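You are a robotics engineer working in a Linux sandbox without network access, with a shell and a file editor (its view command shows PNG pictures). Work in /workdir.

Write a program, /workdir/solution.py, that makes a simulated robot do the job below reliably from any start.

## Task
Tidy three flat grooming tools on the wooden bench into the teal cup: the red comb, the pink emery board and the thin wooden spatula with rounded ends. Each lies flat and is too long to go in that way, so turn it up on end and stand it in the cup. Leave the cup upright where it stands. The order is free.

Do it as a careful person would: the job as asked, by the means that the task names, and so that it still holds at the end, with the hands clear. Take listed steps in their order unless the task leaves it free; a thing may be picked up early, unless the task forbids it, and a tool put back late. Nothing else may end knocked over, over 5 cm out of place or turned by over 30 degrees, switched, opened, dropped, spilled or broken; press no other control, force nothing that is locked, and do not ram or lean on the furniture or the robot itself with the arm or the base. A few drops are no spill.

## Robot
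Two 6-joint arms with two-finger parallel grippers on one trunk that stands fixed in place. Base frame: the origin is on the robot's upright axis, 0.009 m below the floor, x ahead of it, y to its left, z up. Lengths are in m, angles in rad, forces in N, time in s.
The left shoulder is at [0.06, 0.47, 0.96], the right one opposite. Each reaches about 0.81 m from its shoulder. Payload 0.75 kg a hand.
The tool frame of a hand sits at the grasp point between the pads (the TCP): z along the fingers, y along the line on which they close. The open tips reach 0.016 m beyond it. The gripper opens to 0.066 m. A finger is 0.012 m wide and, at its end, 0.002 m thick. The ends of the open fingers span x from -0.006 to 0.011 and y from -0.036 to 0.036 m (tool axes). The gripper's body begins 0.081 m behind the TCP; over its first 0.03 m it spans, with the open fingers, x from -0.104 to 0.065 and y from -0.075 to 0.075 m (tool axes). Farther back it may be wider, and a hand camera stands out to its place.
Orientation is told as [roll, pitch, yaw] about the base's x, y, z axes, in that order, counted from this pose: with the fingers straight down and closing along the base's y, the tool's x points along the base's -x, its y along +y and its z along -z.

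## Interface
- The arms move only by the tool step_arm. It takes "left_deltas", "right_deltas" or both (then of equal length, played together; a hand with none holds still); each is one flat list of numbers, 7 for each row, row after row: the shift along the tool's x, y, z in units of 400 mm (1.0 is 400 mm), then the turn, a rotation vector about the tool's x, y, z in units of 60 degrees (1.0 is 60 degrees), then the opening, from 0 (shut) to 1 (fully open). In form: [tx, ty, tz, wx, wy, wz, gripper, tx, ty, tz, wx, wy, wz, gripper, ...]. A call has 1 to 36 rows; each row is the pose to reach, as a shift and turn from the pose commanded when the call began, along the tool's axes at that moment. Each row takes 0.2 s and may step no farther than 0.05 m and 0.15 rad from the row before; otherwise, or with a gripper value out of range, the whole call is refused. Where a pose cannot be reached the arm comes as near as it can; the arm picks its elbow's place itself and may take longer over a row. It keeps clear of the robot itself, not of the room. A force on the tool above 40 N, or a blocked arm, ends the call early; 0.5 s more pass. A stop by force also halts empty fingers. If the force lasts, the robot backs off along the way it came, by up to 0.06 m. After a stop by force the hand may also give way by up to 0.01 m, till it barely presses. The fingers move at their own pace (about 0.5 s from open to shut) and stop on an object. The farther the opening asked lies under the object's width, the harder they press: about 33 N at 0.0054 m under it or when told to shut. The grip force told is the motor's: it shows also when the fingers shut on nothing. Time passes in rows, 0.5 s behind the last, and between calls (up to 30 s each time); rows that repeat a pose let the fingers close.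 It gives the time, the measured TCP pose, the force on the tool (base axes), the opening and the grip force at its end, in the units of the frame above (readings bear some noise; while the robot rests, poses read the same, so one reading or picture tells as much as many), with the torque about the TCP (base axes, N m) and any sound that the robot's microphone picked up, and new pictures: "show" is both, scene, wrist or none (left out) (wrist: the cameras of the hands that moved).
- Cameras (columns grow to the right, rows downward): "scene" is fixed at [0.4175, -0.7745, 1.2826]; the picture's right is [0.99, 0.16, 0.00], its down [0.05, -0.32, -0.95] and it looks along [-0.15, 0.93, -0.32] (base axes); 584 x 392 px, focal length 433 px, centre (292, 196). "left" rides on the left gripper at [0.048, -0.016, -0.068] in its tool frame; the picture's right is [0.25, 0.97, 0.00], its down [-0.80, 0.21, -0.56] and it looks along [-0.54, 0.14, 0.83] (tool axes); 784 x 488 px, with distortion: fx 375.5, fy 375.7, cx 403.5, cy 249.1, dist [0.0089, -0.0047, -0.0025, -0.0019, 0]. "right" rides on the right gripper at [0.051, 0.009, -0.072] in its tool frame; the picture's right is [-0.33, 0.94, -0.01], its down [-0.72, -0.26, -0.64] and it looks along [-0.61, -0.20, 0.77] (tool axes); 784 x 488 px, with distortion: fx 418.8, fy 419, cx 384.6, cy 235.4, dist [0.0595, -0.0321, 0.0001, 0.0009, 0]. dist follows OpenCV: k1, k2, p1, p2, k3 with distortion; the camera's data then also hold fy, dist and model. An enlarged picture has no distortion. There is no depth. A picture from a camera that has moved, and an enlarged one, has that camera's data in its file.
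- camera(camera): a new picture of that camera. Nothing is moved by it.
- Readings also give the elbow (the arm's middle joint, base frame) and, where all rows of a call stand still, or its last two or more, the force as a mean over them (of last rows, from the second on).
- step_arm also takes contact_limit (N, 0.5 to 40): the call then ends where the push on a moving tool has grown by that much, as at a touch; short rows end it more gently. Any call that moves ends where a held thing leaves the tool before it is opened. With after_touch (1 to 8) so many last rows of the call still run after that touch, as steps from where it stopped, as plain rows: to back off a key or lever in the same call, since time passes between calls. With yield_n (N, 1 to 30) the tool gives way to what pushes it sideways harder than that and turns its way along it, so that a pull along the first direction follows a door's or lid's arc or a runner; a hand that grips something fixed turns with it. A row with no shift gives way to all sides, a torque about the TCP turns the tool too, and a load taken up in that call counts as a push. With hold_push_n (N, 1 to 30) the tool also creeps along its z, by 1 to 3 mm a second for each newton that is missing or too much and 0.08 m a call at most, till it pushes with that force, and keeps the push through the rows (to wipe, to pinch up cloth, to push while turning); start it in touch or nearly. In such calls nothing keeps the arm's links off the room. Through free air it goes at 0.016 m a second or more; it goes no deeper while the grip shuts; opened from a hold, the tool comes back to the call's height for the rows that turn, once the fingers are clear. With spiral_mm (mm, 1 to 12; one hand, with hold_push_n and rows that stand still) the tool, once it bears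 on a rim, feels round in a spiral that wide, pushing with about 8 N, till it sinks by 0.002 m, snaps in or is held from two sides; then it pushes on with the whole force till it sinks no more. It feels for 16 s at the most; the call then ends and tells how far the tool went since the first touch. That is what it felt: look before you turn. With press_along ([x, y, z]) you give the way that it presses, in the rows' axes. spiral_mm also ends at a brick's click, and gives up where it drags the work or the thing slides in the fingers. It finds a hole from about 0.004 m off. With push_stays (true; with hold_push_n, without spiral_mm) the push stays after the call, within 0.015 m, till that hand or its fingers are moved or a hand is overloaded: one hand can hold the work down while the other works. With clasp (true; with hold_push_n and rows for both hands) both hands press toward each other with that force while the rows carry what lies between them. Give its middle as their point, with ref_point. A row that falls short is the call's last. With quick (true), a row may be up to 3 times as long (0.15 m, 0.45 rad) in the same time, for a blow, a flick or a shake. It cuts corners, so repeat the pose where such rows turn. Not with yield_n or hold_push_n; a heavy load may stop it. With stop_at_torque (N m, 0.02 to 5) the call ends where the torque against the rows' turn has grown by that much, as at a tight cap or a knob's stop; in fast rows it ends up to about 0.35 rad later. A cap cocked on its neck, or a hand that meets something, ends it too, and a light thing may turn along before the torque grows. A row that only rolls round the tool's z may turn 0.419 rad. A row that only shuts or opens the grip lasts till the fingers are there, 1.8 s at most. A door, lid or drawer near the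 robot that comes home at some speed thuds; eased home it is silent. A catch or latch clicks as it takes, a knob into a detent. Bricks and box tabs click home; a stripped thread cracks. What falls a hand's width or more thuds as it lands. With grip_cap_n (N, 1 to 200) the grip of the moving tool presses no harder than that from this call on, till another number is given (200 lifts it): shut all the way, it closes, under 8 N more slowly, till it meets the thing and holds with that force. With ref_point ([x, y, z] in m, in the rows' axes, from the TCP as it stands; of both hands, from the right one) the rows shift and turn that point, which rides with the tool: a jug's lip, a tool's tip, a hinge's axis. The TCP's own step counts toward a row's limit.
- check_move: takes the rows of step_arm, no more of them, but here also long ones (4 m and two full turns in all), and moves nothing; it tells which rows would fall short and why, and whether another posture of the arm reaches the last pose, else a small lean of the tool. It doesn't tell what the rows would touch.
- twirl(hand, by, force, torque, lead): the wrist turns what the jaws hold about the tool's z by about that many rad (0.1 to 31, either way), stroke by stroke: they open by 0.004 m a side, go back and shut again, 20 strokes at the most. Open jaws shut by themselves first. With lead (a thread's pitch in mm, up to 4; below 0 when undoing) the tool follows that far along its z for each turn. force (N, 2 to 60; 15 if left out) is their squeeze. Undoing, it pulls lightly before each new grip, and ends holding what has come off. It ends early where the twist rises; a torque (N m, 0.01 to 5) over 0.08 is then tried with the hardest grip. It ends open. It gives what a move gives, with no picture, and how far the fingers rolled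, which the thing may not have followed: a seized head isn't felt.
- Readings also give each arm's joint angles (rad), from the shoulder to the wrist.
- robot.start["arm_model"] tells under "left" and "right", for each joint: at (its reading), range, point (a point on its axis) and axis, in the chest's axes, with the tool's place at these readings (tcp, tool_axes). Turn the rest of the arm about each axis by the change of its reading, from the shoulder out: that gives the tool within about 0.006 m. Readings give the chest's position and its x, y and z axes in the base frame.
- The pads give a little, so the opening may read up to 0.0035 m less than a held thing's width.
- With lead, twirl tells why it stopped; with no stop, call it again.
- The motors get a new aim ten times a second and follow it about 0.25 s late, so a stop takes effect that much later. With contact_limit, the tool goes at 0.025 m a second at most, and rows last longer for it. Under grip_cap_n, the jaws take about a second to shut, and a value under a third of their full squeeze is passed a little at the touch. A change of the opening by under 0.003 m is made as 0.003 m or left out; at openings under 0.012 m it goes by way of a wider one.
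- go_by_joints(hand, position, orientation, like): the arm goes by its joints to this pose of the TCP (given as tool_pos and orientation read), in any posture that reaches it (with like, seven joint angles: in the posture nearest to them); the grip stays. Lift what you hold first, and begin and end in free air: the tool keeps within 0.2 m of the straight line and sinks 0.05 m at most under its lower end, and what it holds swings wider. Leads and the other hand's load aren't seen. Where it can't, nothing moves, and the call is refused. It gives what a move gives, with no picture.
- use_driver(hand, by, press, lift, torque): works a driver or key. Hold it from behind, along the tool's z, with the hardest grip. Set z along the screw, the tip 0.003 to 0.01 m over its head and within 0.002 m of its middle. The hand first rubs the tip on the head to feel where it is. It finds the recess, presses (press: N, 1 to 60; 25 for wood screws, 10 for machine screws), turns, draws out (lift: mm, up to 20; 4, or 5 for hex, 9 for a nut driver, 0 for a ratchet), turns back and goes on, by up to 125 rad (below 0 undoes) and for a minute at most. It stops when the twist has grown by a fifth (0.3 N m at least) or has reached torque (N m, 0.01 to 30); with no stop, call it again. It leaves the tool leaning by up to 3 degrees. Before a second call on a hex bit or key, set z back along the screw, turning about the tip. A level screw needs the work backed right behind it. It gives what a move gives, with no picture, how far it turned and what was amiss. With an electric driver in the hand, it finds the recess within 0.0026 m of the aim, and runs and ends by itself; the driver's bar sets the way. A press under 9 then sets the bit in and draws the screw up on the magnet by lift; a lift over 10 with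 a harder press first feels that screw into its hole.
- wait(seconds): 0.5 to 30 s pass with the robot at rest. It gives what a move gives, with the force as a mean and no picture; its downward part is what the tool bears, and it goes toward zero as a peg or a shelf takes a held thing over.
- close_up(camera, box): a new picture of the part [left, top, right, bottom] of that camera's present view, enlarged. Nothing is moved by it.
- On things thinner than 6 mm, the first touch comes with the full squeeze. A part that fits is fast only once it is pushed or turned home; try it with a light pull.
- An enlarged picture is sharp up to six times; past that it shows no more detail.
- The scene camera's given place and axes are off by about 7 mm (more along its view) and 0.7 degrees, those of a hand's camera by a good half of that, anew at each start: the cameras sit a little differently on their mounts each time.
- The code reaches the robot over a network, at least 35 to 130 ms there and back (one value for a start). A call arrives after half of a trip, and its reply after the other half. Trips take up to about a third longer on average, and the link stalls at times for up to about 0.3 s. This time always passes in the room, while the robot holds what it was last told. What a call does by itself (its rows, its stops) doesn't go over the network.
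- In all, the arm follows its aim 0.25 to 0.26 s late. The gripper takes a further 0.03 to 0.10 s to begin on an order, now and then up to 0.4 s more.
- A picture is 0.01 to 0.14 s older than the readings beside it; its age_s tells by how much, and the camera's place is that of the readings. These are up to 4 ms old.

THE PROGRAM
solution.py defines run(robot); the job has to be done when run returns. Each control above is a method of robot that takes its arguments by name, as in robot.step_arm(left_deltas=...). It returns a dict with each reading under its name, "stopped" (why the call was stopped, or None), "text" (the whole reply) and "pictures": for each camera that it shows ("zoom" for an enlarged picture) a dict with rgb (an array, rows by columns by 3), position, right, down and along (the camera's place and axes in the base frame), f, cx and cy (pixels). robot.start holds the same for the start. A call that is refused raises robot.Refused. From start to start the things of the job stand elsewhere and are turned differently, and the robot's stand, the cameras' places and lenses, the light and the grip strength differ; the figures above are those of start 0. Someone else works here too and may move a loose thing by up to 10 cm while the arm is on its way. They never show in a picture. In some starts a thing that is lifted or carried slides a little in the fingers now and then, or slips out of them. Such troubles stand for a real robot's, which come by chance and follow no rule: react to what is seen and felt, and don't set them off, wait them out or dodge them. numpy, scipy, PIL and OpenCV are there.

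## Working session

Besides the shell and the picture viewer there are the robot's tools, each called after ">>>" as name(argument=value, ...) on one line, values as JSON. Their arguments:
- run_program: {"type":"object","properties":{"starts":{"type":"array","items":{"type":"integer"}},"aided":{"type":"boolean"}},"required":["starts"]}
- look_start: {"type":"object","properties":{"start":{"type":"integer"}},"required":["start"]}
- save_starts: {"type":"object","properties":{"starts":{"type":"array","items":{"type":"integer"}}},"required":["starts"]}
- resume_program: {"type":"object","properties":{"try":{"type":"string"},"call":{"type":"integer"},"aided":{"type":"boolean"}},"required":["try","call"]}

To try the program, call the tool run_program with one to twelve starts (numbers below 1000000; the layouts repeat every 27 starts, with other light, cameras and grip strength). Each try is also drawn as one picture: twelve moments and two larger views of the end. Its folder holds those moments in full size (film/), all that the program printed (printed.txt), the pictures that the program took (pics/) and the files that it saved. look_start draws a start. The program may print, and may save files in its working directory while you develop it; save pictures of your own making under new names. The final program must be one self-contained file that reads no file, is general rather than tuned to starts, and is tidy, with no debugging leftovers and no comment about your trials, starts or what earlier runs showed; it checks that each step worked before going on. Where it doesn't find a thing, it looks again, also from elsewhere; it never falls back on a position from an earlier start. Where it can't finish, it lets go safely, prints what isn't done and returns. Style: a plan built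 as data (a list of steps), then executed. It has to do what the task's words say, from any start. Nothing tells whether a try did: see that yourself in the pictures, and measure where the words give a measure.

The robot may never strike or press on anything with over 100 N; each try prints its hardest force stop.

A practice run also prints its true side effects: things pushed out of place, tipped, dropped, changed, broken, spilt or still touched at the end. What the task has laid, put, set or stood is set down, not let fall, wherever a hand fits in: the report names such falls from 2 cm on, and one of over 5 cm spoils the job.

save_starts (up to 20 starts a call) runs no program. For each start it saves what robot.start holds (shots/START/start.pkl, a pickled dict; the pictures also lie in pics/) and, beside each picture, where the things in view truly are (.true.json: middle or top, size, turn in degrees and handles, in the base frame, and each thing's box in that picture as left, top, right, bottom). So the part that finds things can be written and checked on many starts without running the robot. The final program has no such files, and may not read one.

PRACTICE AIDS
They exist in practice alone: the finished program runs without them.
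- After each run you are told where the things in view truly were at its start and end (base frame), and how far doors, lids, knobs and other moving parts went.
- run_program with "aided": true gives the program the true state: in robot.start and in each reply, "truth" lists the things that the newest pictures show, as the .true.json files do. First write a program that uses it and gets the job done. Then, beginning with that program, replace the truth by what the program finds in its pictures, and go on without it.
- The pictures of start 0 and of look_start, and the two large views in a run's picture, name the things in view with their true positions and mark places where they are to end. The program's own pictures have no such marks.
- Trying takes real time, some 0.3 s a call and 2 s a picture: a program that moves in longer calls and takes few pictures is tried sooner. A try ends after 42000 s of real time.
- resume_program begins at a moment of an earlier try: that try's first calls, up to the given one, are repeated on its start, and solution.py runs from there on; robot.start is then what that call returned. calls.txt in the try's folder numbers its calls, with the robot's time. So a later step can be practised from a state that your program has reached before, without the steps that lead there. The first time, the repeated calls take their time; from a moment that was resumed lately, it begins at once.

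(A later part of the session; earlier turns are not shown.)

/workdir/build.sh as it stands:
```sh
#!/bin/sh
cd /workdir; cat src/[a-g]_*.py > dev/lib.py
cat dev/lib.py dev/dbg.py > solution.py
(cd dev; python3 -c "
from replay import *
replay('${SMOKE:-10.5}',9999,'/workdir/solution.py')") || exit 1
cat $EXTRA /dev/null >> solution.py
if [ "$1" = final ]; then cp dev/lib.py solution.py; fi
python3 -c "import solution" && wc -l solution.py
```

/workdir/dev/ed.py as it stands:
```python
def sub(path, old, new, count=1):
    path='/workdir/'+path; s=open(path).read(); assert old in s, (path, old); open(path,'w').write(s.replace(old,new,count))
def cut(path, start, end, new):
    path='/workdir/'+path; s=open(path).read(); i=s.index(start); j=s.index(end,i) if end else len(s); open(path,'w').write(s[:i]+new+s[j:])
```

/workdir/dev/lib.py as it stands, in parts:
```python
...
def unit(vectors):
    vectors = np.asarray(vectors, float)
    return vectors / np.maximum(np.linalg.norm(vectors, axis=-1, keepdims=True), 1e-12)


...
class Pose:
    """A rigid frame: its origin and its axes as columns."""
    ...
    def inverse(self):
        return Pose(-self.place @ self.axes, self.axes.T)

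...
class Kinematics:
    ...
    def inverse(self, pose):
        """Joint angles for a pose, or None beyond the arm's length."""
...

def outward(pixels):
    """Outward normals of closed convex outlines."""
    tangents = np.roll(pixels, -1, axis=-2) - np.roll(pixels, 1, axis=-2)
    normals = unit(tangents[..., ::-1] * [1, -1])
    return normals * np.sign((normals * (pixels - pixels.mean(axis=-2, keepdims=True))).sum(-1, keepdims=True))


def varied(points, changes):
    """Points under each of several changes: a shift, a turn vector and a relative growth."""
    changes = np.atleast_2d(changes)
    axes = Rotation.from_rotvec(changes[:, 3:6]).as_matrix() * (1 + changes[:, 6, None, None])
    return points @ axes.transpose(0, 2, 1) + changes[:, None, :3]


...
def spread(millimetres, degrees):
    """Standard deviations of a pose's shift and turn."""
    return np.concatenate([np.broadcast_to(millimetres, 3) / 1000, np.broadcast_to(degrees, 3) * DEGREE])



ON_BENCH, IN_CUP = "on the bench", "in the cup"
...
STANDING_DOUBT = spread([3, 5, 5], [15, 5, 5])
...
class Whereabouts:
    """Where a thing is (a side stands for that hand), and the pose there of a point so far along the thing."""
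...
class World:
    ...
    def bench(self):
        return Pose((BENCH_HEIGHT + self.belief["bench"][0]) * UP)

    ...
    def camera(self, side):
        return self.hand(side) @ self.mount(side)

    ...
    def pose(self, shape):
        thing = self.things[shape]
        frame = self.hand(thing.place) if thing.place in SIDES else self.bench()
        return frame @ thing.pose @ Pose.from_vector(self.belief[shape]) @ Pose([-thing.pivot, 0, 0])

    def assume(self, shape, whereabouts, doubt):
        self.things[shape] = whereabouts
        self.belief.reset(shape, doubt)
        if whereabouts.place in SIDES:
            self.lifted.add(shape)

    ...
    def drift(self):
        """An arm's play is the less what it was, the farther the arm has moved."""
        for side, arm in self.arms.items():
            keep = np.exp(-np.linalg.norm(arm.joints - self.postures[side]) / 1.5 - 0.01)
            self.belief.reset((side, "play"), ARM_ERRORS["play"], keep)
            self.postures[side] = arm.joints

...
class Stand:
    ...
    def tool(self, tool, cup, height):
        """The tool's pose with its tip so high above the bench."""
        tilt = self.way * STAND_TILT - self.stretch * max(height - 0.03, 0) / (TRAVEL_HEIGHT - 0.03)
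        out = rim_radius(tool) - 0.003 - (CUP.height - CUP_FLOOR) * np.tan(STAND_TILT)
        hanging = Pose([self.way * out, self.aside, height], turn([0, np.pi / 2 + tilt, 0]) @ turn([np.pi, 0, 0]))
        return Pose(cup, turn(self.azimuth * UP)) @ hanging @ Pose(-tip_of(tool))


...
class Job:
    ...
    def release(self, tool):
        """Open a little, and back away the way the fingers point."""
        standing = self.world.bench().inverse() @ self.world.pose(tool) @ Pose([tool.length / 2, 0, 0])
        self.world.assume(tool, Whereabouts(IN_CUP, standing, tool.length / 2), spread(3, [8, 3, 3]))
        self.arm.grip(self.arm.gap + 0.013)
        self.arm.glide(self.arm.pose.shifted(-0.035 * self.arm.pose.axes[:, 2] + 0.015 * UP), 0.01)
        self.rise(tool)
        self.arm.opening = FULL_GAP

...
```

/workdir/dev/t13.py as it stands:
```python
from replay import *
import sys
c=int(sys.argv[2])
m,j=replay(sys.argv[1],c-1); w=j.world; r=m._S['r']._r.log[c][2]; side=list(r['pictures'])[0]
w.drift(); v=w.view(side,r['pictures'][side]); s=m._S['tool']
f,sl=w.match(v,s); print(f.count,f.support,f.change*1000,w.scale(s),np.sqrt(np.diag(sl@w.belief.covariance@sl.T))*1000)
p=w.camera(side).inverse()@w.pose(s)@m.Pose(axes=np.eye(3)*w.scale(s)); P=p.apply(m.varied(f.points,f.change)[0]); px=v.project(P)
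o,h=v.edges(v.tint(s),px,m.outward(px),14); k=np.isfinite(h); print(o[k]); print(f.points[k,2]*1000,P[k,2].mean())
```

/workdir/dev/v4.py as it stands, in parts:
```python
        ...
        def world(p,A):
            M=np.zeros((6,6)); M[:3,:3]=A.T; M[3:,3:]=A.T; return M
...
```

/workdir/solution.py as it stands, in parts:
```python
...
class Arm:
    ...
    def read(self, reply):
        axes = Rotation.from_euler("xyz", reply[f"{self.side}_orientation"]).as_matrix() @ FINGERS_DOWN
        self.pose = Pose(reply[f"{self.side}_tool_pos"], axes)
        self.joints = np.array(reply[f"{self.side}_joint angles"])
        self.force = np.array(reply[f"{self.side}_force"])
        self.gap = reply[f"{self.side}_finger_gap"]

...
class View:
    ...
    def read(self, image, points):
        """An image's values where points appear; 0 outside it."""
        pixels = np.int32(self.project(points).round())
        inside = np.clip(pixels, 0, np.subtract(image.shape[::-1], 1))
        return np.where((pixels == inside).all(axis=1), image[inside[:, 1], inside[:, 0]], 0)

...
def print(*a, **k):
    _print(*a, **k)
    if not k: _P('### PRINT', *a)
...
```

```bash
cd /workdir/dev; python3 - <<'E'
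from ed import *
cut('src/c_vision.py','def outward(pixels):','def varied(','''def outward(pixels):
    """Outward normals of closed convex outlines, parts of which may lie behind the camera."""
    tangents = np.roll(pixels, -1, axis=-2) - np.roll(pixels, 1, axis=-2)
    normals, ahead = unit(tangents[..., ::-1] * [1, -1]), abs(pixels).max(axis=-1, keepdims=True) < 5000
    inside = (pixels * ahead).sum(axis=-2, keepdims=True) / np.maximum(ahead.sum(axis=-2, keepdims=True), 1)
    return normals * np.sign((normals * (pixels - inside)).sum(axis=-1, keepdims=True))


''')
sub('src/g_job.py','''        standing = self.world.bench().inverse() @ self.world.pose(tool) @ Pose([tool.length / 2, 0, 0])
        self.world.assume(tool, Whereabouts(IN_CUP, standing, tool.length / 2), spread(3, [8, 3, 3]))
''','''        standing = self.world.bench().inverse() @ self.world.pose(tool)
        self.world.assume(tool, Whereabouts(IN_CUP, standing), STANDING_DOUBT)
''')
sub('dev/t13.py',"w.drift();","import lib; m.outward=lib.outward; w.drift();")
E
cat ../src/[a-g]_*.py > lib.py; python3 t13.py 21.120 84 | sed -n 2p; cd ..; grep -B3 PRINT runs/021_start118/dbg.txt | grep -v lose | cut -c1-150|head -12; grep -h "touch at" runs/021_*/dbg.txt | awk '{printf "%.1f ", $4}'; SMOKE=21.89 ./build.sh
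```

```text
50 1.0 [-0.8 -0.4 -0.7  0.3 -0.2 -2.5  0.4] 1.0023464585996527 [ 1.8  1.5  2.7 11.7 11.8 13.6  6.8]
34   look l [] co n113 s0.00 u0.0[0.] 
34 ### PRINT Setback in approach (comb): the comb is not to be seen
--
101   look r ['em', 'sp'] em n26 s1.00 u1.4 
103   look r ['sp'] em n43 s0.56 u0.6 
103 ### PRINT Setback in approach (emery board): the emery board is not to be seen
--
258 CLEAR_HANDS None t 398.0
261   look l ['cu', 'co', 'em', 'sp']  
262   look r []  
262 ### PRINT All three tools stand in the cup.
0.3 0.3 0.6 0.2 0.5 1.6 1.6 -0.4 -0.4 0.4 1.2 0.8 0.7 -0.1 0.2 0.8 1.6 0.6 1.0 -0.1 diverged at 158 step_arm camera
1668 solution.py
```

>>> run_program(starts=[189,192,195,196,198,200,204,201], aided=false)

```text
start 189: the program ran to its end; ended at 310 s after 219 calls; force stops 0; side effects: none; picture: runs/022_start189/film.png
truly, at the start (base frame, m): wide comb middle [0.514, 0.154, 0.871], turned 154.0 degrees; rinse cup middle [0.384, 0.017, 0.919], turned 29.0 degrees; emery board middle [0.485, -0.176, 0.871], turned 175.0 degrees; wooden spatula middle [0.354, -0.221, 0.871], turned -88.0 degrees; retainer case lid middle [0.587, -0.319, 0.9], turned to -0.0 degrees (shut 0.0, open 115.0); vitamin tablet middle [0.591, -0.228, 0.876], turned -98.0 degrees; vitamin tablet middle [0.595, -0.192, 0.876], turned -102.0 degrees; pill dish middle [0.6, -0.21, 0.875], turned -97.0 degrees; retainer case middle [0.587, -0.32, 0.883], turned -97.0 degrees; vitamin tablet middle [0.614, -0.231, 0.876], turned -91.0 degrees; vitamin tablet middle [0.618, -0.195, 0.876], turned -91.0 degrees; gel brush middle [0.617, -0.074, 0.875], turned -97.0 degrees
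truly, at the end (base frame, m): wide comb middle [0.395, 0.037, 0.952], turned 65.0 degrees; rinse cup middle [0.386, 0.017, 0.919], turned 27.0 degrees; emery board middle [0.394, -0.006, 0.947], turned 17.0 degrees; wooden spatula middle [0.361, 0.015, 0.947], turned 90.0 degrees; retainer case lid middle [0.587, -0.319, 0.9], turned to -0.0 degrees (shut 0.0, open 115.0)
truly, parts that move: retainer case lid turns from 0 (shut) to 115 (open) degrees: -0 at the start, -0 to -0 on the way, -0 at the end; hand wash pump slides from 0 (shut) to 13 (open) mm: -0 at the start, -0 to -0 on the way, -0 at the end; roller heater switch turns from 0 (shut) to 20 (open) degrees: 0 at the start, 0 to 0 on the way, 0 at the end; roller heater lid turns from 0 (shut) to 95 (open) degrees: -0 at the start, -0 to -0 on the way, -0 at the end; morning monday lid turns from 0 (shut) to 120 (open) degrees: -0 at the start, -0 to -0 on the way, -0 at the end; morning tuesday lid turns from 0 (shut) to 120 (open) degrees: -0 at the start, -0 to -0 on the way, -0 at the end; morning wednesday lid turns from 0 (shut) to 120 (open) degrees: -0 at the start, -0 to -0 on the way, -0 at the end; morning thursday lid turns from 0 (shut) to 120 (open) degrees: -0 at the start, -0 to -0 on the way, -0 at the end
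Setback in lift (comb): the left arm stopped: stopped in row 4 (left hand): the held thing left the tool; the commanded pose is now the measured one
All three tools stand in the cup.

start 192: the program ran to its end; ended at 302 s after 211 calls; force stops 0; side effects: none; picture: runs/022_start192/film.png
truly, at the start (base frame, m): wide comb middle [0.45, 0.172, 0.872], turned -110.0 degrees; rinse cup middle [0.33, 0.015, 0.92], turned -151.0 degrees; emery board middle [0.402, -0.071, 0.872], turned 77.0 degrees; wooden spatula middle [0.368, -0.156, 0.871], turned 104.0 degrees; vitamin tablet middle [0.528, -0.143, 0.877], turned -99.0 degrees; vitamin tablet middle [0.526, -0.181, 0.877], turned -95.0 degrees; pill dish middle [0.534, -0.162, 0.876], turned -94.0 degrees; gel brush middle [0.544, -0.024, 0.875], turned -94.0 degrees; vitamin tablet middle [0.553, -0.144, 0.877], turned -88.0 degrees; retainer case lid middle [0.526, -0.271, 0.897], turned to -0.0 degrees (shut 0.0, open 115.0); vitamin tablet middle [0.551, -0.183, 0.877], turned -88.0 degrees; nail swatch stick middle [0.558, 0.117, 0.876], turned -94.0 degrees; retainer case middle [0.527, -0.271, 0.882], turned -94.0 degrees; hair roller middle [0.583, 0.271, 0.899], turned -94.0 degrees; morning monday lid middle [0.614, -0.133, 0.892], turned to -0.0 degrees (shut 0.0, open 120.0); morning tuesday lid middle [0.612, -0.161, 0.892], turned to -0.0 degrees (shut 0.0, open 120.0)
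truly, at the end (base frame, m): wide comb middle [0.343, 0.034, 0.953], turned -118.0 degrees; rinse cup middle [0.331, 0.015, 0.92], turned -151.0 degrees; emery board middle [0.307, 0.016, 0.948], turned 84.0 degrees; wooden spatula middle [0.34, -0.007, 0.948], turned 18.0 degrees; retainer case lid middle [0.526, -0.271, 0.897], turned to -0.0 degrees (shut 0.0, open 115.0); retainer case middle [0.527, -0.271, 0.882], turned -94.0 degrees; vitamin tablet middle [0.526, -0.181, 0.877], turned -95.0 degrees; vitamin tablet middle [0.528, -0.143, 0.877], turned -99.0 degrees; pill dish middle [0.534, -0.162, 0.876], turned -94.0 degrees; vitamin tablet middle [0.551, -0.183, 0.877], turned -88.0 degrees; hair roller middle [0.583, 0.271, 0.899], turned -94.0 degrees; hand wash bottle middle [0.532, -0.492, 0.933], turned -94.0 degrees; vitamin tablet middle [0.553, -0.144, 0.877], turned -88.0 degrees
truly, parts that move: retainer case lid turns from 0 (shut) to 115 (open) degrees: -0 at the start, -0 to -0 on the way, -0 at the end; morning monday lid turns from 0 (shut) to 120 (open) degrees: -0 at the start, -0 to -0 on the way, -0 at the end; morning tuesday lid turns from 0 (shut) to 120 (open) degrees: -0 at the start, -0 to -0 on the way, -0 at the end; morning wednesday lid turns from 0 (shut) to 120 (open) degrees: -0 at the start, -0 to -0 on the way, -0 at the end; roller heater switch turns from 0 (shut) to 20 (open) degrees: 0 at the start, 0 to 0 on the way, 0 at the end; roller heater lid turns from 0 (shut) to 95 (open) degrees: -0 at the start, -0 to -0 on the way, -0 at the end; morning thursday lid turns from 0 (shut) to 120 (open) degrees: -0 at the start, -0 to -0 on the way, -0 at the end; morning friday lid turns from 0 (shut) to 120 (open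) degrees: -0 at the start, -0 to -0 on the way, -0 at the end
Setback in lift (spatula): the right arm stopped: stopped in row 5 (right hand): the held thing left the tool; the commanded pose is now the measured one
All three tools stand in the cup.

start 195: the program ran to its end; ended at 271 s after 200 calls; force stops 0; side effects: none; picture: runs/022_start195/film.png
truly, at the start (base frame, m): wide comb middle [0.431, 0.248, 0.855], turned 33.0 degrees; rinse cup middle [0.413, 0.061, 0.903], turned -87.0 degrees; emery board middle [0.458, -0.078, 0.855], turned 93.0 degrees; wooden spatula middle [0.394, -0.207, 0.855], turned 9.0 degrees; gel brush middle [0.602, 0.005, 0.859], turned -100.0 degrees
truly, at the end (base frame, m): wide comb middle [0.429, 0.075, 0.935], turned -153.0 degrees; rinse cup middle [0.415, 0.062, 0.903], turned -88.0 degrees; emery board middle [0.39, 0.06, 0.931], turned -80.0 degrees; wooden spatula middle [0.417, 0.037, 0.931], turned 5.0 degrees
truly, parts that move: roller heater switch turns from 0 (shut) to 20 (open) degrees: 0 at the start, 0 to 0 on the way, 0 at the end; toiletries cupboard door turns from 0 (shut) to 95 (open) degrees: 0 at the start, 0 to 0 on the way, 0 at the end; morning monday lid turns from 0 (shut) to 120 (open) degrees: -0 at the start, -0 to -0 on the way, -0 at the end; roller heater lid turns from 0 (shut) to 95 (open) degrees: -0 at the start, -0 to -0 on the way, -0 at the end; retainer case lid turns from 0 (shut) to 115 (open) degrees: -0 at the start, -0 to -0 on the way, -0 at the end; morning tuesday lid turns from 0 (shut) to 120 (open) degrees: -0 at the start, -0 to -0 on the way, -0 at the end; morning wednesday lid turns from 0 (shut) to 120 (open) degrees: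 -0 at the start, -0 to -0 on the way, -0 at the end; morning thursday lid turns from 0 (shut) to 120 (open) degrees: -0 at the start, -0 to -0 on the way, -0 at the end
Setback in approach (comb): the comb is not to be seen
All three tools stand in the cup.

start 196: the program ran to its end; ended at 349 s after 258 calls; force stops 0; side effects: none; picture: runs/022_start196/film.png
truly, at the start (base frame, m): wide comb middle [0.411, 0.028, 0.866], turned -86.0 degrees; rinse cup middle [0.494, -0.024, 0.914], turned -171.0 degrees; emery board middle [0.356, -0.276, 0.866], turned -96.0 degrees; wooden spatula middle [0.326, -0.196, 0.866], turned -94.0 degrees; vitamin tablet middle [0.477, -0.18, 0.871], turned -74.0 degrees; vitamin tablet middle [0.491, -0.213, 0.871], turned -70.0 degrees; pill dish middle [0.491, -0.193, 0.87], turned -69.0 degrees; vitamin tablet middle [0.499, -0.171, 0.871], turned -63.0 degrees; vitamin tablet middle [0.513, -0.205, 0.871], turned -63.0 degrees; retainer case lid middle [0.537, -0.329, 0.891], turned to -0.0 degrees (shut 0.0, open 115.0); retainer case middle [0.538, -0.329, 0.876], turned -97.0 degrees; gel brush middle [0.575, -0.1, 0.87], turned -89.0 degrees; morning wednesday lid middle [0.625, -0.246, 0.889], turned to -0.0 degrees (shut 0.0, open 120.0); morning tuesday lid middle [0.628, -0.215, 0.889], turned to -0.0 degrees (shut 0.0, open 120.0); morning thursday lid middle [0.621, -0.278, 0.889], turned to -0.0 degrees (shut 0.0, open 120.0); morning monday lid middle [0.632, -0.183, 0.889], turned to -0.0 degrees (shut 0.0, open 120.0)
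truly, at the end (base frame, m): wide comb middle [0.5, -0.003, 0.947], turned -107.0 degrees; rinse cup middle [0.493, -0.024, 0.914], turned -171.0 degrees; emery board middle [0.497, -0.048, 0.942], turned -172.0 degrees; wooden spatula middle [0.467, -0.024, 0.943], turned 89.0 degrees; vitamin tablet middle [0.477, -0.18, 0.871], turned -74.0 degrees; vitamin tablet middle [0.491, -0.213, 0.871], turned -70.0 degrees; pill dish middle [0.491, -0.193, 0.87], turned -69.0 degrees; hand wash pump middle [0.521, -0.548, 1.012], slid to -0.0 (shut 0.0, open 0.013); retainer case lid middle [0.537, -0.329, 0.891], turned to -0.0 degrees (shut 0.0, open 115.0); vitamin tablet middle [0.499, -0.171, 0.871], turned -63.0 degrees; vitamin tablet middle [0.513, -0.205, 0.871], turned -63.0 degrees; retainer case middle [0.538, -0.329, 0.876], turned -97.0 degrees
truly, parts that move: retainer case lid turns from 0 (shut) to 115 (open) degrees: -0 at the start, -0 to -0 on the way, -0 at the end; morning wednesday lid turns from 0 (shut) to 120 (open) degrees: -0 at the start, -0 to -0 on the way, -0 at the end; morning tuesday lid turns from 0 (shut) to 120 (open) degrees: -0 at the start, -0 to -0 on the way, -0 at the end; morning thursday lid turns from 0 (shut) to 120 (open) degrees: -0 at the start, -0 to -0 on the way, -0 at the end; morning monday lid turns from 0 (shut) to 120 (open) degrees: -0 at the start, -0 to -0 on the way, -0 at the end; hand wash pump slides from 0 (shut) to 13 (open) mm: -0 at the start, -0 to -0 on the way, -0 at the end; batteries drawer slides from 0 (shut) to 320 (open) mm: 0 at the start, 0 to 0 on the way, 0 at the end; roller heater switch turns from 0 (shut) to 20 (open) degrees: 0 at the start, 0 to 0 on the way, 0 at the end
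Setback in approach (comb): the comb is not to be seen
Setback in lift (emery board): the right arm stopped: stopped in row 4 (right hand): the held thing left the tool; the commanded pose is now the measured one
Setback in lift (spatula): the right arm stopped: stopped in row 5 (right hand): the held thing left the tool; the commanded pose is now the measured one
All three tools stand in the cup.

start 198: the program ran to its end; ended at 280 s after 193 calls; force stops 0; side effects: none; picture: runs/022_start198/film.png
truly, at the start (base frame, m): wide comb middle [0.414, 0.25, 0.857], turned 33.0 degrees; rinse cup middle [0.539, 0.008, 0.904], turned -107.0 degrees; emery board middle [0.386, -0.117, 0.857], turned 55.0 degrees; wooden spatula middle [0.501, -0.121, 0.856], turned -174.0 degrees; vitamin tablet middle [0.582, -0.135, 0.862], turned -88.0 degrees; vitamin tablet middle [0.587, -0.168, 0.862], turned -84.0 degrees; pill dish middle [0.591, -0.15, 0.86], turned -83.0 degrees; vitamin tablet middle [0.604, -0.132, 0.862], turned -76.0 degrees; vitamin tablet middle [0.609, -0.165, 0.862], turned -77.0 degrees
truly, at the end (base frame, m): wide comb middle [0.546, 0.029, 0.938], turned 80.0 degrees; rinse cup middle [0.54, 0.008, 0.904], turned -106.0 degrees; emery board middle [0.516, 0.006, 0.933], turned 91.0 degrees; wooden spatula middle [0.541, -0.017, 0.932], turned 1.0 degrees; hand wash pump middle [0.607, -0.481, 1.002], slid to -0.0 (shut 0.0, open 0.013)
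truly, parts that move: hand wash pump slides from 0 (shut) to 13 (open) mm: -0 at the start, -0 to -0 on the way, -0 at the end; roller heater switch turns from 0 (shut) to 20 (open) degrees: 0 at the start, 0 to 0 on the way, 0 at the end; roller heater lid turns from 0 (shut) to 95 (open) degrees: -0 at the start, -0 to -0 on the way, -0 at the end; morning monday lid turns from 0 (shut) to 120 (open) degrees: -0 at the start, -0 to -0 on the way, -0 at the end; nail lamp start button slides from 0 (shut) to 3 (open) mm: -0 at the start, -0 to -0 on the way, -0 at the end; morning tuesday lid turns from 0 (shut) to 120 (open) degrees: -0 at the start, -0 to -0 on the way, -0 at the end; retainer case lid turns from 0 (shut) to 115 (open) degrees: -0 at the start, -0 to -0 on the way, -0 at the end; morning wednesday lid turns from 0 (shut) to 120 (open) degrees: -0 at the start, -0 to -0 on the way, -0 at the end
All three tools stand in the cup.

start 200: the program ran to its end; ended at 275 s after 189 calls; force stops 0; side effects: none; picture: runs/022_start200/film.png
truly, at the start (base frame, m): wide comb middle [0.472, 0.11, 0.868], turned 175.0 degrees; rinse cup middle [0.407, -0.097, 0.915], turned -150.0 degrees; emery board middle [0.493, -0.126, 0.868], turned -10.0 degrees; wooden spatula middle [0.386, -0.253, 0.867], turned -76.0 degrees; vitamin tablet middle [0.556, -0.235, 0.872], turned -97.0 degrees; vitamin tablet middle [0.559, -0.197, 0.872], turned -101.0 degrees; retainer case lid middle [0.554, -0.325, 0.893], turned to -0.0 degrees (shut 0.0, open 115.0); pill dish middle [0.566, -0.216, 0.871], turned -96.0 degrees; retainer case middle [0.554, -0.325, 0.877], turned -96.0 degrees; vitamin tablet middle [0.581, -0.238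, 0.872], turned -90.0 degrees; vitamin tablet middle [0.585, -0.199, 0.872], turned -90.0 degrees; gel brush middle [0.58, -0.079, 0.871], turned -96.0 degrees; water jug middle [0.662, 0.407, 0.928], turned -116.0 degrees; morning wednesday lid middle [0.64, -0.242, 0.89], turned to -0.0 degrees (shut 0.0, open 120.0); morning tuesday lid middle [0.644, -0.21, 0.89], turned to -0.0 degrees (shut 0.0, open 120.0); morning thursday lid middle [0.637, -0.273, 0.89], turned to -0.0 degrees (shut 0.0, open 120.0)
truly, at the end (base frame, m): wide comb middle [0.41, -0.077, 0.949], turned 80.0 degrees; rinse cup middle [0.409, -0.097, 0.915], turned -149.0 degrees; emery board middle [0.388, -0.106, 0.943], turned 118.0 degrees; wooden spatula middle [0.425, -0.118, 0.944], turned -147.0 degrees; retainer case lid middle [0.554, -0.325, 0.893], turned to -0.0 degrees (shut 0.0, open 115.0); retainer case middle [0.554, -0.325, 0.877], turned -96.0 degrees; vitamin tablet middle [0.556, -0.235, 0.872], turned -97.0 degrees; vitamin tablet middle [0.559, -0.197, 0.872], turned -101.0 degrees
truly, parts that move: retainer case lid turns from 0 (shut) to 115 (open) degrees: -0 at the start, -0 to -0 on the way, -0 at the end; morning wednesday lid turns from 0 (shut) to 120 (open) degrees: -0 at the start, -0 to -0 on the way, -0 at the end; morning tuesday lid turns from 0 (shut) to 120 (open) degrees: -0 at the start, -0 to -0 on the way, -0 at the end; morning thursday lid turns from 0 (shut) to 120 (open) degrees: -0 at the start, -0 to -0 on the way, -0 at the end; morning monday lid turns from 0 (shut) to 120 (open) degrees: -0 at the start, -0 to -0 on the way, -0 at the end; hand wash pump slides from 0 (shut) to 13 (open) mm: -0 at the start, -0 to -0 on the way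, -0 at the end; roller heater switch turns from 0 (shut) to 20 (open) degrees: 0 at the start, 0 to 0 on the way, 0 at the end; morning saturday lid turns from 0 (shut) to 120 (open) degrees: -0 at the start, -0 to -0 on the way, -0 at the end
All three tools stand in the cup.

start 204: the program ran to its end; ended at 299 s after 202 calls; force stops 0; side effects: none; picture: runs/022_start204/film.png
truly, at the start (base frame, m): wide comb middle [0.378, 0.177, 0.856], turned -91.0 degrees; rinse cup middle [0.42, -0.048, 0.904], turned -138.0 degrees; emery board middle [0.376, -0.247, 0.856], turned -10.0 degrees; wooden spatula middle [0.486, -0.266, 0.855], turned -13.0 degrees; vitamin tablet middle [0.58, -0.167, 0.861], turned -86.0 degrees; vitamin tablet middle [0.586, -0.202, 0.861], turned -82.0 degrees; pill dish middle [0.59, -0.182, 0.86], turned -81.0 degrees; vitamin tablet middle [0.603, -0.163, 0.861], turned -74.0 degrees; retainer case lid middle [0.608, -0.324, 0.882], turned to -0.0 degrees (shut 0.0, open 115.0); vitamin tablet middle [0.609, -0.199, 0.861], turned -75.0 degrees; gel brush middle [0.6, -0.054, 0.859], turned -48.0 degrees; nail swatch stick middle [0.634, 0.065, 0.86], turned -93.0 degrees; retainer case middle [0.608, -0.324, 0.866], turned -93.0 degrees
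truly, at the end (base frame, m): wide comb middle [0.426, -0.028, 0.936], turned -103.0 degrees; rinse cup middle [0.421, -0.048, 0.904], turned -137.0 degrees; emery board middle [0.397, -0.046, 0.932], turned 79.0 degrees; wooden spatula middle [0.425, -0.073, 0.932], turned -174.0 degrees
truly, parts that move: retainer case lid turns from 0 (shut) to 115 (open) degrees: -0 at the start, -0 to -0 on the way, -0 at the end; roller heater switch turns from 0 (shut) to 20 (open) degrees: 0 at the start, 0 to 0 on the way, 0 at the end; toiletries cupboard door turns from 0 (shut) to 95 (open) degrees: 0 at the start, 0 to 0 on the way, 0 at the end; morning monday lid turns from 0 (shut) to 120 (open) degrees: -0 at the start, -0 to -0 on the way, -0 at the end; morning wednesday lid turns from 0 (shut) to 120 (open) degrees: -0 at the start, -0 to -0 on the way, -0 at the end; morning thursday lid turns from 0 (shut) to 120 (open) degrees: -0 at the start, -0 to -0 on the way, -0 at the end; morning tuesday lid turns from 0 (shut) to 120 (open) degrees: -0 at the start, -0 to -0 on the way, -0 at the end; morning friday lid turns from 0 (shut) to 120 (open) degrees: -0 at the start, -0 to -0 on the way, -0 at the end
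All three tools stand in the cup.

start 201: the program ran to its end; ended at 343 s after 240 calls; force stops 0; side effects: none; picture: runs/022_start201/film.png
truly, at the start (base frame, m): wide comb middle [0.513, 0.215, 0.856], turned 75.0 degrees; rinse cup middle [0.325, 0.045, 0.904], turned 66.0 degrees; emery board middle [0.488, 0.034, 0.856], turned -104.0 degrees; wooden spatula middle [0.402, -0.134, 0.856], turned 140.0 degrees; nail swatch stick middle [0.562, 0.181, 0.861], turned -104.0 degrees; vitamin tablet middle [0.58, -0.075, 0.861], turned -92.0 degrees; vitamin tablet middle [0.582, -0.113, 0.861], turned -88.0 degrees; pill dish middle [0.589, -0.093, 0.859], turned -87.0 degrees; hair roller middle [0.585, 0.343, 0.883], turned -87.0 degrees; gel brush middle [0.581, 0.044, 0.86], turned -87.0 degrees; vitamin tablet middle [0.605, -0.074, 0.861], turned -81.0 degrees; retainer case lid middle [0.594, -0.203, 0.883], turned to -0.0 degrees (shut 0.0, open 115.0); hair roller middle [0.618, 0.299, 0.883], turned -87.0 degrees; vitamin tablet middle [0.607, -0.112, 0.861], turned -81.0 degrees; retainer case middle [0.595, -0.203, 0.867], turned -87.0 degrees; nail swatch stick middle [0.639, 0.19, 0.861], turned -87.0 degrees
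truly, at the end (base frame, m): wide comb middle [0.344, 0.033, 0.937], turned 145.0 degrees; rinse cup middle [0.325, 0.044, 0.904], turned 65.0 degrees; emery board middle [0.323, 0.069, 0.933], turned 2.0 degrees; wooden spatula middle [0.301, 0.041, 0.932], turned -89.0 degrees; hand wash pump middle [0.615, -0.422, 1.002], slid to -0.0 (shut 0.0, open 0.013)
truly, parts that move: retainer case lid turns from 0 (shut) to 115 (open) degrees: -0 at the start, -0 to -0 on the way, -0 at the end; hand wash pump slides from 0 (shut) to 13 (open) mm: -0 at the start, -0 to -0 on the way, -0 at the end; roller heater switch turns from 0 (shut) to 20 (open) degrees: 0 at the start, 0 to 0 on the way, 0 at the end; morning monday lid turns from 0 (shut) to 120 (open) degrees: -0 at the start, -0 to -0 on the way, -0 at the end; nail lamp start button slides from 0 (shut) to 3 (open) mm: -0 at the start, -0 to -0 on the way, -0 at the end; morning tuesday lid turns from 0 (shut) to 120 (open) degrees: -0 at the start, -0 to -0 on the way, -0 at the end; morning thursday lid turns from 0 (shut) to 120 (open) degrees: -0 at the start, -0 to -0 on the way, -0 at the end; morning friday lid turns from 0 (shut) to 120 (open) degrees: -0 at the start, -0 to -0 on the way, -0 at the end
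Setback in approach (emery board): the emery board is not to be seen
All three tools stand in the cup.
```

```bash
cd /workdir; for f in runs/0*/dbg.txt; do awk -v f=$f '/feel/{fe=$0} /touch at/{t=$4} /  at \[/{a=$0} / gap /{g=$3} /PRINT.*held thing left/{print substr(f,6,13), "touch", substr(t,1,4), g, substr(a,1,48), substr($0,index($0,"Setback in")+11,20), substr(fe,index(fe,"Fz"))}' $f; done | grep lift | cut -c1-190; echo; for r in 009 010 012 014 016 017 018 021 022; do echo -n "$r pinches $(cat runs/${r}_*/dbg.txt | grep -c ' LIFT ') inhand z: "; cat runs/${r}_*/dbg.txt | awk '/ LIFT /{k=1} /in hand/{if(k){s=$0; sub(/.*in hand \[/,"",s); split(s,v," "); n++; z+=v[3]; k=0}} END{print z/n}'; done
```

```text
009_start9/db touch 1.21 0.0169 96   at [-51.2  -1.7   0.7] rot [ 0.4  0.  -0. ] lift (emery board):  Fz [ 6.8  6.2  5.9  7.8 14. ]
010_start8/db touch 0.10 0.017 74   at [-51.    1.3  -0.1] rot [-0.1 -0.7  0.2] lift (emery board):  Fz [ 5.9  5.3  5.9  5.6  6.6 13.1]
010_start8/db touch 0.38 0.017 97   at [-50.9  -0.    0.2] rot [-0.4 -0.3  0. ] lift (emery board):  Fz [ 6.1  5.4  5.9  5.9  8.7 11.1]
013_start28/d touch 0.06 0.0172 110   at [-51.6   0.1  -0.3] rot [ 0.4 -0.1 -0.1 lift (emery board):  Fz [ 6.   4.8  5.3  3.4  9.  12. ]
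013_start28/d touch 0.06 0.0172 173   at [-53.2   0.4   0.2] rot [0.  0.2 0.3] q lift (spatula): the  Fz [ 5.4  4.5  4.6  5.9  8.2 17. ]
013_start28/d touch 0.14 0.017 231   at [-50.8   0.9   0.1] rot [-0.  -0.6 -0.3 lift (spatula): the  Fz [ 7.5  7.4  7.2  7.   8.2 17.3]
014_start32/d touch 1.72 0.0171 149   at [-49.9   0.5   0.9] rot [ 0.3 -0.3 -0.3 lift (spatula): the  Fz [ 6.   6.3  6.7  6.8  8.1 12.5]
022_start189/ touch 0.37 0.0318 21   at [-56.4   0.9   0. ] rot [-0.   0.1 -0.2] lift (comb): the lef Fz [ 6.   5.8  6.6  7.   9.5 12.7 10.2]
022_start192/ touch 0.95 0.0168 139   at [-52.3   2.   -0. ] rot [-0.4 -0.4  0.1 lift (spatula): the  Fz [ 7.1  8.2  6.7  7.8  7.6 12.2  9.6]
022_start196/ touch 1.24 0.017 101   at [-50.1   0.9   0.3] rot [-0.1 -0.1  0.1 lift (emery board):  Fz [ 7.5  7.2  7.3  7.2  7.8 16.2 10.8]
022_start196/ touch 0.89 0.017 187   at [-51.3  -0.9   0.7] rot [-0.1 -0.   0.2 lift (spatula): the  Fz [ 6.3  7.5  6.9  9.6 15.3 11.7]

009 pinches 20 inhand z: -0.915789
010 pinches 22 inhand z: -0.825
012 pinches 19 inhand z: -1.05263
014 pinches 9 inhand z: -0.9625
016 pinches 7 inhand z: -0.857143
017 pinches 17 inhand z: -0.847059
018 pinches 17 inhand z: -0.658824
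021 pinches 20 inhand z: -0.68
022 pinches 29 inhand z: -0.678571
```

```bash
cd /workdir; SMOKE=22.198 ./build.sh final; python3 - <<'E'
import ast,re,collections
s=open('/workdir/solution.py').read(); t=ast.parse(s)
words=collections.Counter(re.findall(r'\w+',s))
names=set()
for n in ast.walk(t):
    if isinstance(n,(ast.FunctionDef,ast.ClassDef)): names.add(n.name)
    if isinstance(n,ast.Name) and isinstance(n.ctx,ast.Store): names.add(n.id)
    if isinstance(n,ast.Attribute) and isinstance(n.ctx,ast.Store): names.add(n.attr)
    if isinstance(n,ast.alias): names.add(n.asname or n.name)
print('once',[n for n in names if words[n]<2])
for f in ast.walk(t):
    if isinstance(f,ast.FunctionDef):
        st={n.id for n in ast.walk(f) if isinstance(n,ast.Name) and isinstance(n.ctx,ast.Store)}|{a.arg for a in f.args.args}
        ld={n.id for n in ast.walk(f) if isinstance(n,ast.Name) and isinstance(n.ctx,ast.Load)}
        if st-ld-{'_','self'}: print(f.name,st-ld)
print(max(map(len,s.split('\n'))), re.findall(r'open\(|pickle|truth|debug|trial\w*',s))
E
grep -n "#" solution.py
```

```text
All three tools stand in the cup.
1575 solution.py
once ['__getitem__', '__matmul__']
119 ['trial', 'trial']
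58:# ---------------------------------------------------------------- geometry
166:# ---------------------------------------------------------------- arms
355:# ---------------------------------------------------------------- pictures
594:# ---------------------------------------------------------------- what is known
911:# ---------------------------------------------------------------- choosing poses
1261:# ---------------------------------------------------------------- the job
```

```bash
cd /workdir; sed -i 's/\btrial\b/samples/g' src/c_vision.py; SMOKE=22.198 ./build.sh final; tail -5 solution.py; md5sum solution.py
```

```text
All three tools stand in the cup.
1575 solution.py
        missing = [tool for tool in TOOLS if job.world.place(tool) != IN_CUP]
        if not missing:
            print("All three tools stand in the cup.")
            return
    print(f"Not done: {', '.join(tool.name for tool in missing)} not stood in the cup.")
50dbcebe6f2bc6e752b0d9cb8921a407  solution.py
```

>>> run_program(starts=[16,17,18,19,20,21], aided=false)

```text
start 16: the program ran to its end; ended at 322 s after 238 calls; force stops 0; side effects: none; picture: runs/023_start16/film.png
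truly, at the start (base frame, m): wide comb middle [0.39, 0.171, 0.869], turned -169.0 degrees; rinse cup middle [0.432, -0.032, 0.916], turned -155.0 degrees; emery board middle [0.393, -0.17, 0.869], turned 22.0 degrees; wooden spatula middle [0.431, -0.201, 0.868], turned 11.0 degrees; vitamin tablet middle [0.5, -0.1, 0.874], turned -64.0 degrees; vitamin tablet middle [0.518, -0.128, 0.874], turned -60.0 degrees; pill dish middle [0.514, -0.11, 0.872], turned -59.0 degrees; vitamin tablet middle [0.519, -0.089, 0.874], turned -53.0 degrees; retainer case lid middle [0.556, -0.236, 0.896], turned to -0.0 degrees (shut 0.0, open 115.0); vitamin tablet middle [0.536, -0.118, 0.874], turned -53.0 degrees; gel brush middle [0.504, 0.034, 0.872], turned -87.0 degrees; retainer case middle [0.557, -0.236, 0.879], turned -87.0 degrees; nail swatch stick middle [0.545, 0.154, 0.873], turned -87.0 degrees; hand wash pump middle [0.575, -0.455, 1.014], slid to -0.0 (shut 0.0, open 0.013); morning thursday lid middle [0.631, -0.173, 0.888], turned to -0.0 degrees (shut 0.0, open 120.0); morning wednesday lid middle [0.63, -0.145, 0.888], turned to -0.0 degrees (shut 0.0, open 120.0)
truly, at the end (base frame, m): wide comb middle [0.441, -0.014, 0.95], turned 68.0 degrees; rinse cup middle [0.432, -0.033, 0.916], turned -155.0 degrees; emery board middle [0.444, -0.055, 0.945], turned -167.0 degrees; wooden spatula middle [0.407, -0.035, 0.944], turned 103.0 degrees; hand wash pump middle [0.575, -0.455, 1.014], slid to -0.0 (shut 0.0, open 0.013); hair roller middle [0.553, 0.309, 0.895], turned -87.0 degrees; retainer case lid middle [0.556, -0.236, 0.896], turned to -0.0 degrees (shut 0.0, open 115.0); hair roller middle [0.585, 0.266, 0.895], turned -87.0 degrees; retainer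 case middle [0.557, -0.236, 0.879], turned -87.0 degrees; nail swatch stick middle [0.545, 0.154, 0.873], turned -87.0 degrees; vitamin tablet middle [0.518, -0.128, 0.874], turned -60.0 degrees; vitamin tablet middle [0.5, -0.1, 0.874], turned -64.0 degrees
truly, parts that move: retainer case lid turns from 0 (shut) to 115 (open) degrees: -0 at the start, -0 to -0 on the way, -0 at the end; hand wash pump slides from 0 (shut) to 13 (open) mm: -0 at the start, -0 to -0 on the way, -0 at the end; morning thursday lid turns from 0 (shut) to 120 (open) degrees: -0 at the start, -0 to -0 on the way, -0 at the end; morning wednesday lid turns from 0 (shut) to 120 (open) degrees: -0 at the start, -0 to -0 on the way, -0 at the end; morning friday lid turns from 0 (shut) to 120 (open) degrees: -0 at the start, -0 to -0 on the way, -0 at the end; morning monday lid turns from 0 (shut) to 120 (open) degrees: -0 at the start, -0 to -0 on the way, -0 at the end; nail lamp start button slides from 0 (shut) to 3 (open) mm: -0 at the start, -0 to -0 on the way, -0 at the end; morning tuesday lid turns from 0 (shut) to 120 (open) degrees: -0 at the start, -0 to -0 on the way, -0 at the end
Setback in lift (comb): the left arm stopped: stopped in row 5 (left hand): the held thing left the tool; the commanded pose is now the measured one
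Setback in carry (spatula): the right arm stopped: stopped in row 9 (right hand): the held thing left the tool; the commanded pose is now the measured one
All three tools stand in the cup.

start 17: the program ran to its end; ended at 300 s after 212 calls; force stops 0; side effects: none; picture: runs/023_start17/film.png
truly, at the start (base frame, m): wide comb middle [0.431, 0.222, 0.853], turned 23.0 degrees; rinse cup middle [0.335, 0.045, 0.9], turned 29.0 degrees; emery board middle [0.485, -0.011, 0.853], turned -12.0 degrees; wooden spatula middle [0.413, -0.157, 0.852], turned 75.0 degrees; nail swatch stick middle [0.551, 0.203, 0.857], turned -93.0 degrees; vitamin tablet middle [0.566, -0.078, 0.858], turned -88.0 degrees; vitamin tablet middle [0.571, -0.114, 0.858], turned -83.0 degrees; pill dish middle [0.576, -0.094, 0.856], turned -83.0 degrees; hair roller middle [0.56, 0.343, 0.88], turned -84.0 degrees; gel brush middle [0.559, 0.036, 0.856], turned -114.0 degrees; vitamin tablet middle [0.59, -0.075, 0.858], turned -76.0 degrees; hair roller middle [0.595, 0.302, 0.88], turned -84.0 degrees; vitamin tablet middle [0.595, -0.111, 0.858], turned -77.0 degrees; retainer case lid middle [0.6, -0.201, 0.878], turned to -0.0 degrees (shut 0.0, open 115.0); retainer case middle [0.601, -0.201, 0.862], turned -84.0 degrees; nail swatch stick middle [0.622, 0.194, 0.857], turned -84.0 degrees
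truly, at the end (base frame, m): wide comb middle [0.345, 0.065, 0.934], turned 71.0 degrees; rinse cup middle [0.337, 0.045, 0.9], turned 29.0 degrees; emery board middle [0.314, 0.039, 0.929], turned 87.0 degrees; wooden spatula middle [0.348, 0.023, 0.928], turned 35.0 degrees; hand wash pump middle [0.633, -0.418, 0.998], slid to -0.0 (shut 0.0, open 0.013); hair roller middle [0.56, 0.343, 0.88], turned -84.0 degrees
truly, parts that move: retainer case lid turns from 0 (shut) to 115 (open) degrees: -0 at the start, -0 to -0 on the way, -0 at the end; hand wash pump slides from 0 (shut) to 13 (open) mm: -0 at the start, -0 to -0 on the way, -0 at the end; roller heater switch turns from 0 (shut) to 20 (open) degrees: 0 at the start, 0 to 0 on the way, 0 at the end; morning monday lid turns from 0 (shut) to 120 (open) degrees: -0 at the start, -0 to -0 on the way, -0 at the end; nail lamp start button slides from 0 (shut) to 3 (open) mm: -0 at the start, -0 to -0 on the way, -0 at the end; morning tuesday lid turns from 0 (shut) to 120 (open) degrees: -0 at the start, -0 to -0 on the way, -0 at the end; morning thursday lid turns from 0 (shut) to 120 (open) degrees: -0 at the start, -0 to -0 on the way, -0 at the end; morning wednesday lid turns from 0 (shut) to 120 (open) degrees: -0 at the start, -0 to -0 on the way, -0 at the end
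Setback in approach (comb): the comb is not to be seen
All three tools stand in the cup.

start 18: the program ran to its end; ended at 300 s after 228 calls; force stops 0; side effects: none; picture: runs/023_start18/film.png
truly, at the start (base frame, m): wide comb middle [0.364, 0.144, 0.859], turned -4.0 degrees; rinse cup middle [0.445, -0.069, 0.906], turned 11.0 degrees; emery board middle [0.383, -0.185, 0.859], turned -80.0 degrees; wooden spatula middle [0.393, -0.262, 0.858], turned 53.0 degrees; retainer case lid middle [0.517, -0.328, 0.887], turned to -0.0 degrees (shut 0.0, open 115.0); vitamin tablet middle [0.516, -0.237, 0.864], turned -94.0 degrees; vitamin tablet middle [0.518, -0.2, 0.864], turned -98.0 degrees; pill dish middle [0.524, -0.218, 0.862], turned -93.0 degrees; nail swatch stick middle [0.546, 0.061, 0.863], turned -93.0 degrees; retainer case middle [0.518, -0.328, 0.87], turned -93.0 degrees; vitamin tablet middle [0.54, -0.238, 0.864], turned -88.0 degrees; vitamin tablet middle [0.542, -0.201, 0.864], turned -87.0 degrees; gel brush middle [0.518, -0.076, 0.862], turned -84.0 degrees; hair roller middle [0.57, 0.215, 0.885], turned -93.0 degrees; hair roller middle [0.597, 0.168, 0.885], turned -93.0 degrees; morning wednesday lid middle [0.6, -0.241, 0.882], turned to -0.0 degrees (shut 0.0, open 120.0)
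truly, at the end (base frame, m): wide comb middle [0.449, -0.048, 0.939], turned -98.0 degrees; rinse cup middle [0.445, -0.07, 0.906], turned 11.0 degrees; emery board middle [0.423, -0.078, 0.935], turned 101.0 degrees; wooden spatula middle [0.454, -0.093, 0.935], turned 17.0 degrees; retainer case lid middle [0.517, -0.328, 0.887], turned to -0.0 degrees (shut 0.0, open 115.0); hand wash pump middle [0.513, -0.548, 1.004], slid to -0.0 (shut 0.0, open 0.013); vitamin tablet middle [0.516, -0.237, 0.864], turned -94.0 degrees; retainer case middle [0.518, -0.328, 0.87], turned -93.0 degrees; vitamin tablet middle [0.518, -0.2, 0.864], turned -98.0 degrees; pill dish middle [0.524, -0.218, 0.862], turned -93.0 degrees; vitamin tablet middle [0.54, -0.238, 0.864], turned -88.0 degrees; hair roller middle [0.57, 0.215, 0.885], turned -93.0 degrees; vitamin tablet middle [0.542, -0.201, 0.864], turned -87.0 degrees
truly, parts that move: retainer case lid turns from 0 (shut) to 115 (open) degrees: -0 at the start, -0 to -0 on the way, -0 at the end; morning wednesday lid turns from 0 (shut) to 120 (open) degrees: -0 at the start, -0 to -0 on the way, -0 at the end; morning thursday lid turns from 0 (shut) to 120 (open) degrees: -0 at the start, -0 to -0 on the way, -0 at the end; morning tuesday lid turns from 0 (shut) to 120 (open) degrees: -0 at the start, -0 to -0 on the way, -0 at the end; morning friday lid turns from 0 (shut) to 120 (open) degrees: -0 at the start, -0 to -0 on the way, -0 at the end; hand wash pump slides from 0 (shut) to 13 (open) mm: -0 at the start, -0 to -0 on the way, -0 at the end; roller heater switch turns from 0 (shut) to 20 (open) degrees: 0 at the start, 0 to 0 on the way, 0 at the end; morning monday lid turns from 0 (shut) to 120 (open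) degrees: -0 at the start, -0 to -0 on the way, -0 at the end
Setback in lift (comb): the left arm stopped: stopped in row 6 (left hand): the held thing left the tool; the commanded pose is now the measured one
All three tools stand in the cup.

start 19: the program ran to its end; ended at 258 s after 187 calls; force stops 0; side effects: none; picture: runs/023_start19/film.png
truly, at the start (base frame, m): wide comb middle [0.476, 0.205, 0.863], turned -93.0 degrees; rinse cup middle [0.535, 0.042, 0.91], turned -38.0 degrees; emery board middle [0.454, -0.08, 0.863], turned 68.0 degrees; wooden spatula middle [0.456, -0.197, 0.862], turned 77.0 degrees; gel brush middle [0.592, -0.006, 0.866], turned -132.0 degrees
truly, at the end (base frame, m): wide comb middle [0.548, 0.061, 0.944], turned -99.0 degrees; rinse cup middle [0.537, 0.043, 0.91], turned -37.0 degrees; emery board middle [0.54, 0.019, 0.938], turned 3.0 degrees; wooden spatula middle [0.512, 0.042, 0.939], turned -88.0 degrees
truly, parts that move: roller heater switch turns from 0 (shut) to 20 (open) degrees: 0 at the start, 0 to 0 on the way, 0 at the end; roller heater lid turns from 0 (shut) to 95 (open) degrees: -0 at the start, -0 to -0 on the way, -0 at the end; morning monday lid turns from 0 (shut) to 120 (open) degrees: -0 at the start, -0 to -0 on the way, -0 at the end; nail lamp start button slides from 0 (shut) to 3 (open) mm: -0 at the start, -0 to -0 on the way, -0 at the end; morning tuesday lid turns from 0 (shut) to 120 (open) degrees: -0 at the start, -0 to -0 on the way, -0 at the end; retainer case lid turns from 0 (shut) to 115 (open) degrees: -0 at the start, -0 to -0 on the way, -0 at the end; morning wednesday lid turns from 0 (shut) to 120 (open) degrees: -0 at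 the start, -0 to -0 on the way, -0 at the end; morning thursday lid turns from 0 (shut) to 120 (open) degrees: -0 at the start, -0 to -0 on the way, -0 at the end
All three tools stand in the cup.

start 20: the program ran to its end; ended at 309 s after 219 calls; force stops 0; side effects: none; picture: runs/023_start20/film.png
truly, at the start (base frame, m): wide comb middle [0.456, 0.237, 0.858], turned -40.0 degrees; rinse cup middle [0.425, 0.018, 0.905], turned 43.0 degrees; emery board middle [0.452, -0.173, 0.858], turned -71.0 degrees; wooden spatula middle [0.496, -0.235, 0.857], turned -101.0 degrees; gel brush middle [0.592, -0.02, 0.861], turned -124.0 degrees; vitamin tablet middle [0.607, -0.134, 0.863], turned -116.0 degrees
truly, at the end (base frame, m): wide comb middle [0.438, 0.037, 0.939], turned -121.0 degrees; rinse cup middle [0.426, 0.019, 0.905], turned 43.0 degrees; emery board middle [0.403, 0.017, 0.934], turned 92.0 degrees; wooden spatula middle [0.435, -0.004, 0.934], turned -162.0 degrees
truly, parts that move: roller heater switch turns from 0 (shut) to 20 (open) degrees: 0 at the start, 0 to 0 on the way, 0 at the end; roller heater lid turns from 0 (shut) to 95 (open) degrees: -0 at the start, -0 to -0 on the way, -0 at the end; toiletries cupboard door turns from 0 (shut) to 95 (open) degrees: 0 at the start, 0 to 0 on the way, 0 at the end; morning monday lid turns from 0 (shut) to 120 (open) degrees: -0 at the start, -0 to -0 on the way, -0 at the end; retainer case lid turns from 0 (shut) to 115 (open) degrees: -0 at the start, -0 to -0 on the way, -0 at the end; morning wednesday lid turns from 0 (shut) to 120 (open) degrees: -0 at the start, -0 to -0 on the way, -0 at the end; morning tuesday lid turns from 0 (shut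) to 120 (open) degrees: -0 at the start, -0 to -0 on the way, -0 at the end; morning thursday lid turns from 0 (shut) to 120 (open) degrees: -0 at the start, -0 to -0 on the way, -0 at the end
Setback in lift (comb): the left arm stopped: stopped in row 5 (left hand): the held thing left the tool; the commanded pose is now the measured one
All three tools stand in the cup.

start 21: the program ran to its end; ended at 284 s after 193 calls; force stops 0; side effects: none; picture: runs/023_start21/film.png
truly, at the start (base frame, m): wide comb middle [0.4, 0.264, 0.865], turned 152.0 degrees; rinse cup middle [0.418, 0.094, 0.912], turned 52.0 degrees; emery board middle [0.414, -0.063, 0.865], turned -119.0 degrees; wooden spatula middle [0.397, -0.173, 0.864], turned -113.0 degrees; gel brush middle [0.541, 0.013, 0.868], turned -75.0 degrees; vitamin tablet middle [0.601, -0.095, 0.87], turned -93.0 degrees; vitamin tablet middle [0.603, -0.129, 0.87], turned -89.0 degrees; pill dish middle [0.609, -0.111, 0.868], turned -88.0 degrees; retainer case lid middle [0.613, -0.221, 0.89], turned to -0.0 degrees (shut 0.0, open 115.0); nail swatch stick middle [0.604, 0.169, 0.869], turned -88.0 degrees; vitamin tablet middle [0.624, -0.094, 0.87], turned -82.0 degrees
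truly, at the end (base frame, m): wide comb middle [0.43, 0.114, 0.946], turned 63.0 degrees; rinse cup middle [0.419, 0.096, 0.912], turned 53.0 degrees; emery board middle [0.395, 0.091, 0.941], turned -73.0 degrees; wooden spatula middle [0.423, 0.071, 0.941], turned -169.0 degrees; hand wash pump middle [0.63, -0.441, 1.01], slid to -0.0 (shut 0.0, open 0.013)
truly, parts that move: retainer case lid turns from 0 (shut) to 115 (open) degrees: -0 at the start, -0 to -0 on the way, -0 at the end; hand wash pump slides from 0 (shut) to 13 (open) mm: -0 at the start, -0 to -0 on the way, -0 at the end; roller heater switch turns from 0 (shut) to 20 (open) degrees: 0 at the start, 0 to 0 on the way, 0 at the end; toiletries cupboard door turns from 0 (shut) to 95 (open) degrees: 0 at the start, 0 to 0 on the way, 0 at the end; morning monday lid turns from 0 (shut) to 120 (open) degrees: -0 at the start, -0 to -0 on the way, -0 at the end; nail lamp start button slides from 0 (shut) to 3 (open) mm: -0 at the start, -0 to -0 on the way, -0 at the end; roller heater lid turns from 0 (shut) to 95 (open) degrees: -0 at the start, -0 to -0 on the way, -0 at the end; morning tuesday lid turns from 0 (shut) to 120 (open) degrees: -0 at the start, -0 to -0 on the way, -0 at the end
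Setback in approach (comb): the comb is not to be seen
All three tools stand in the cup.
```

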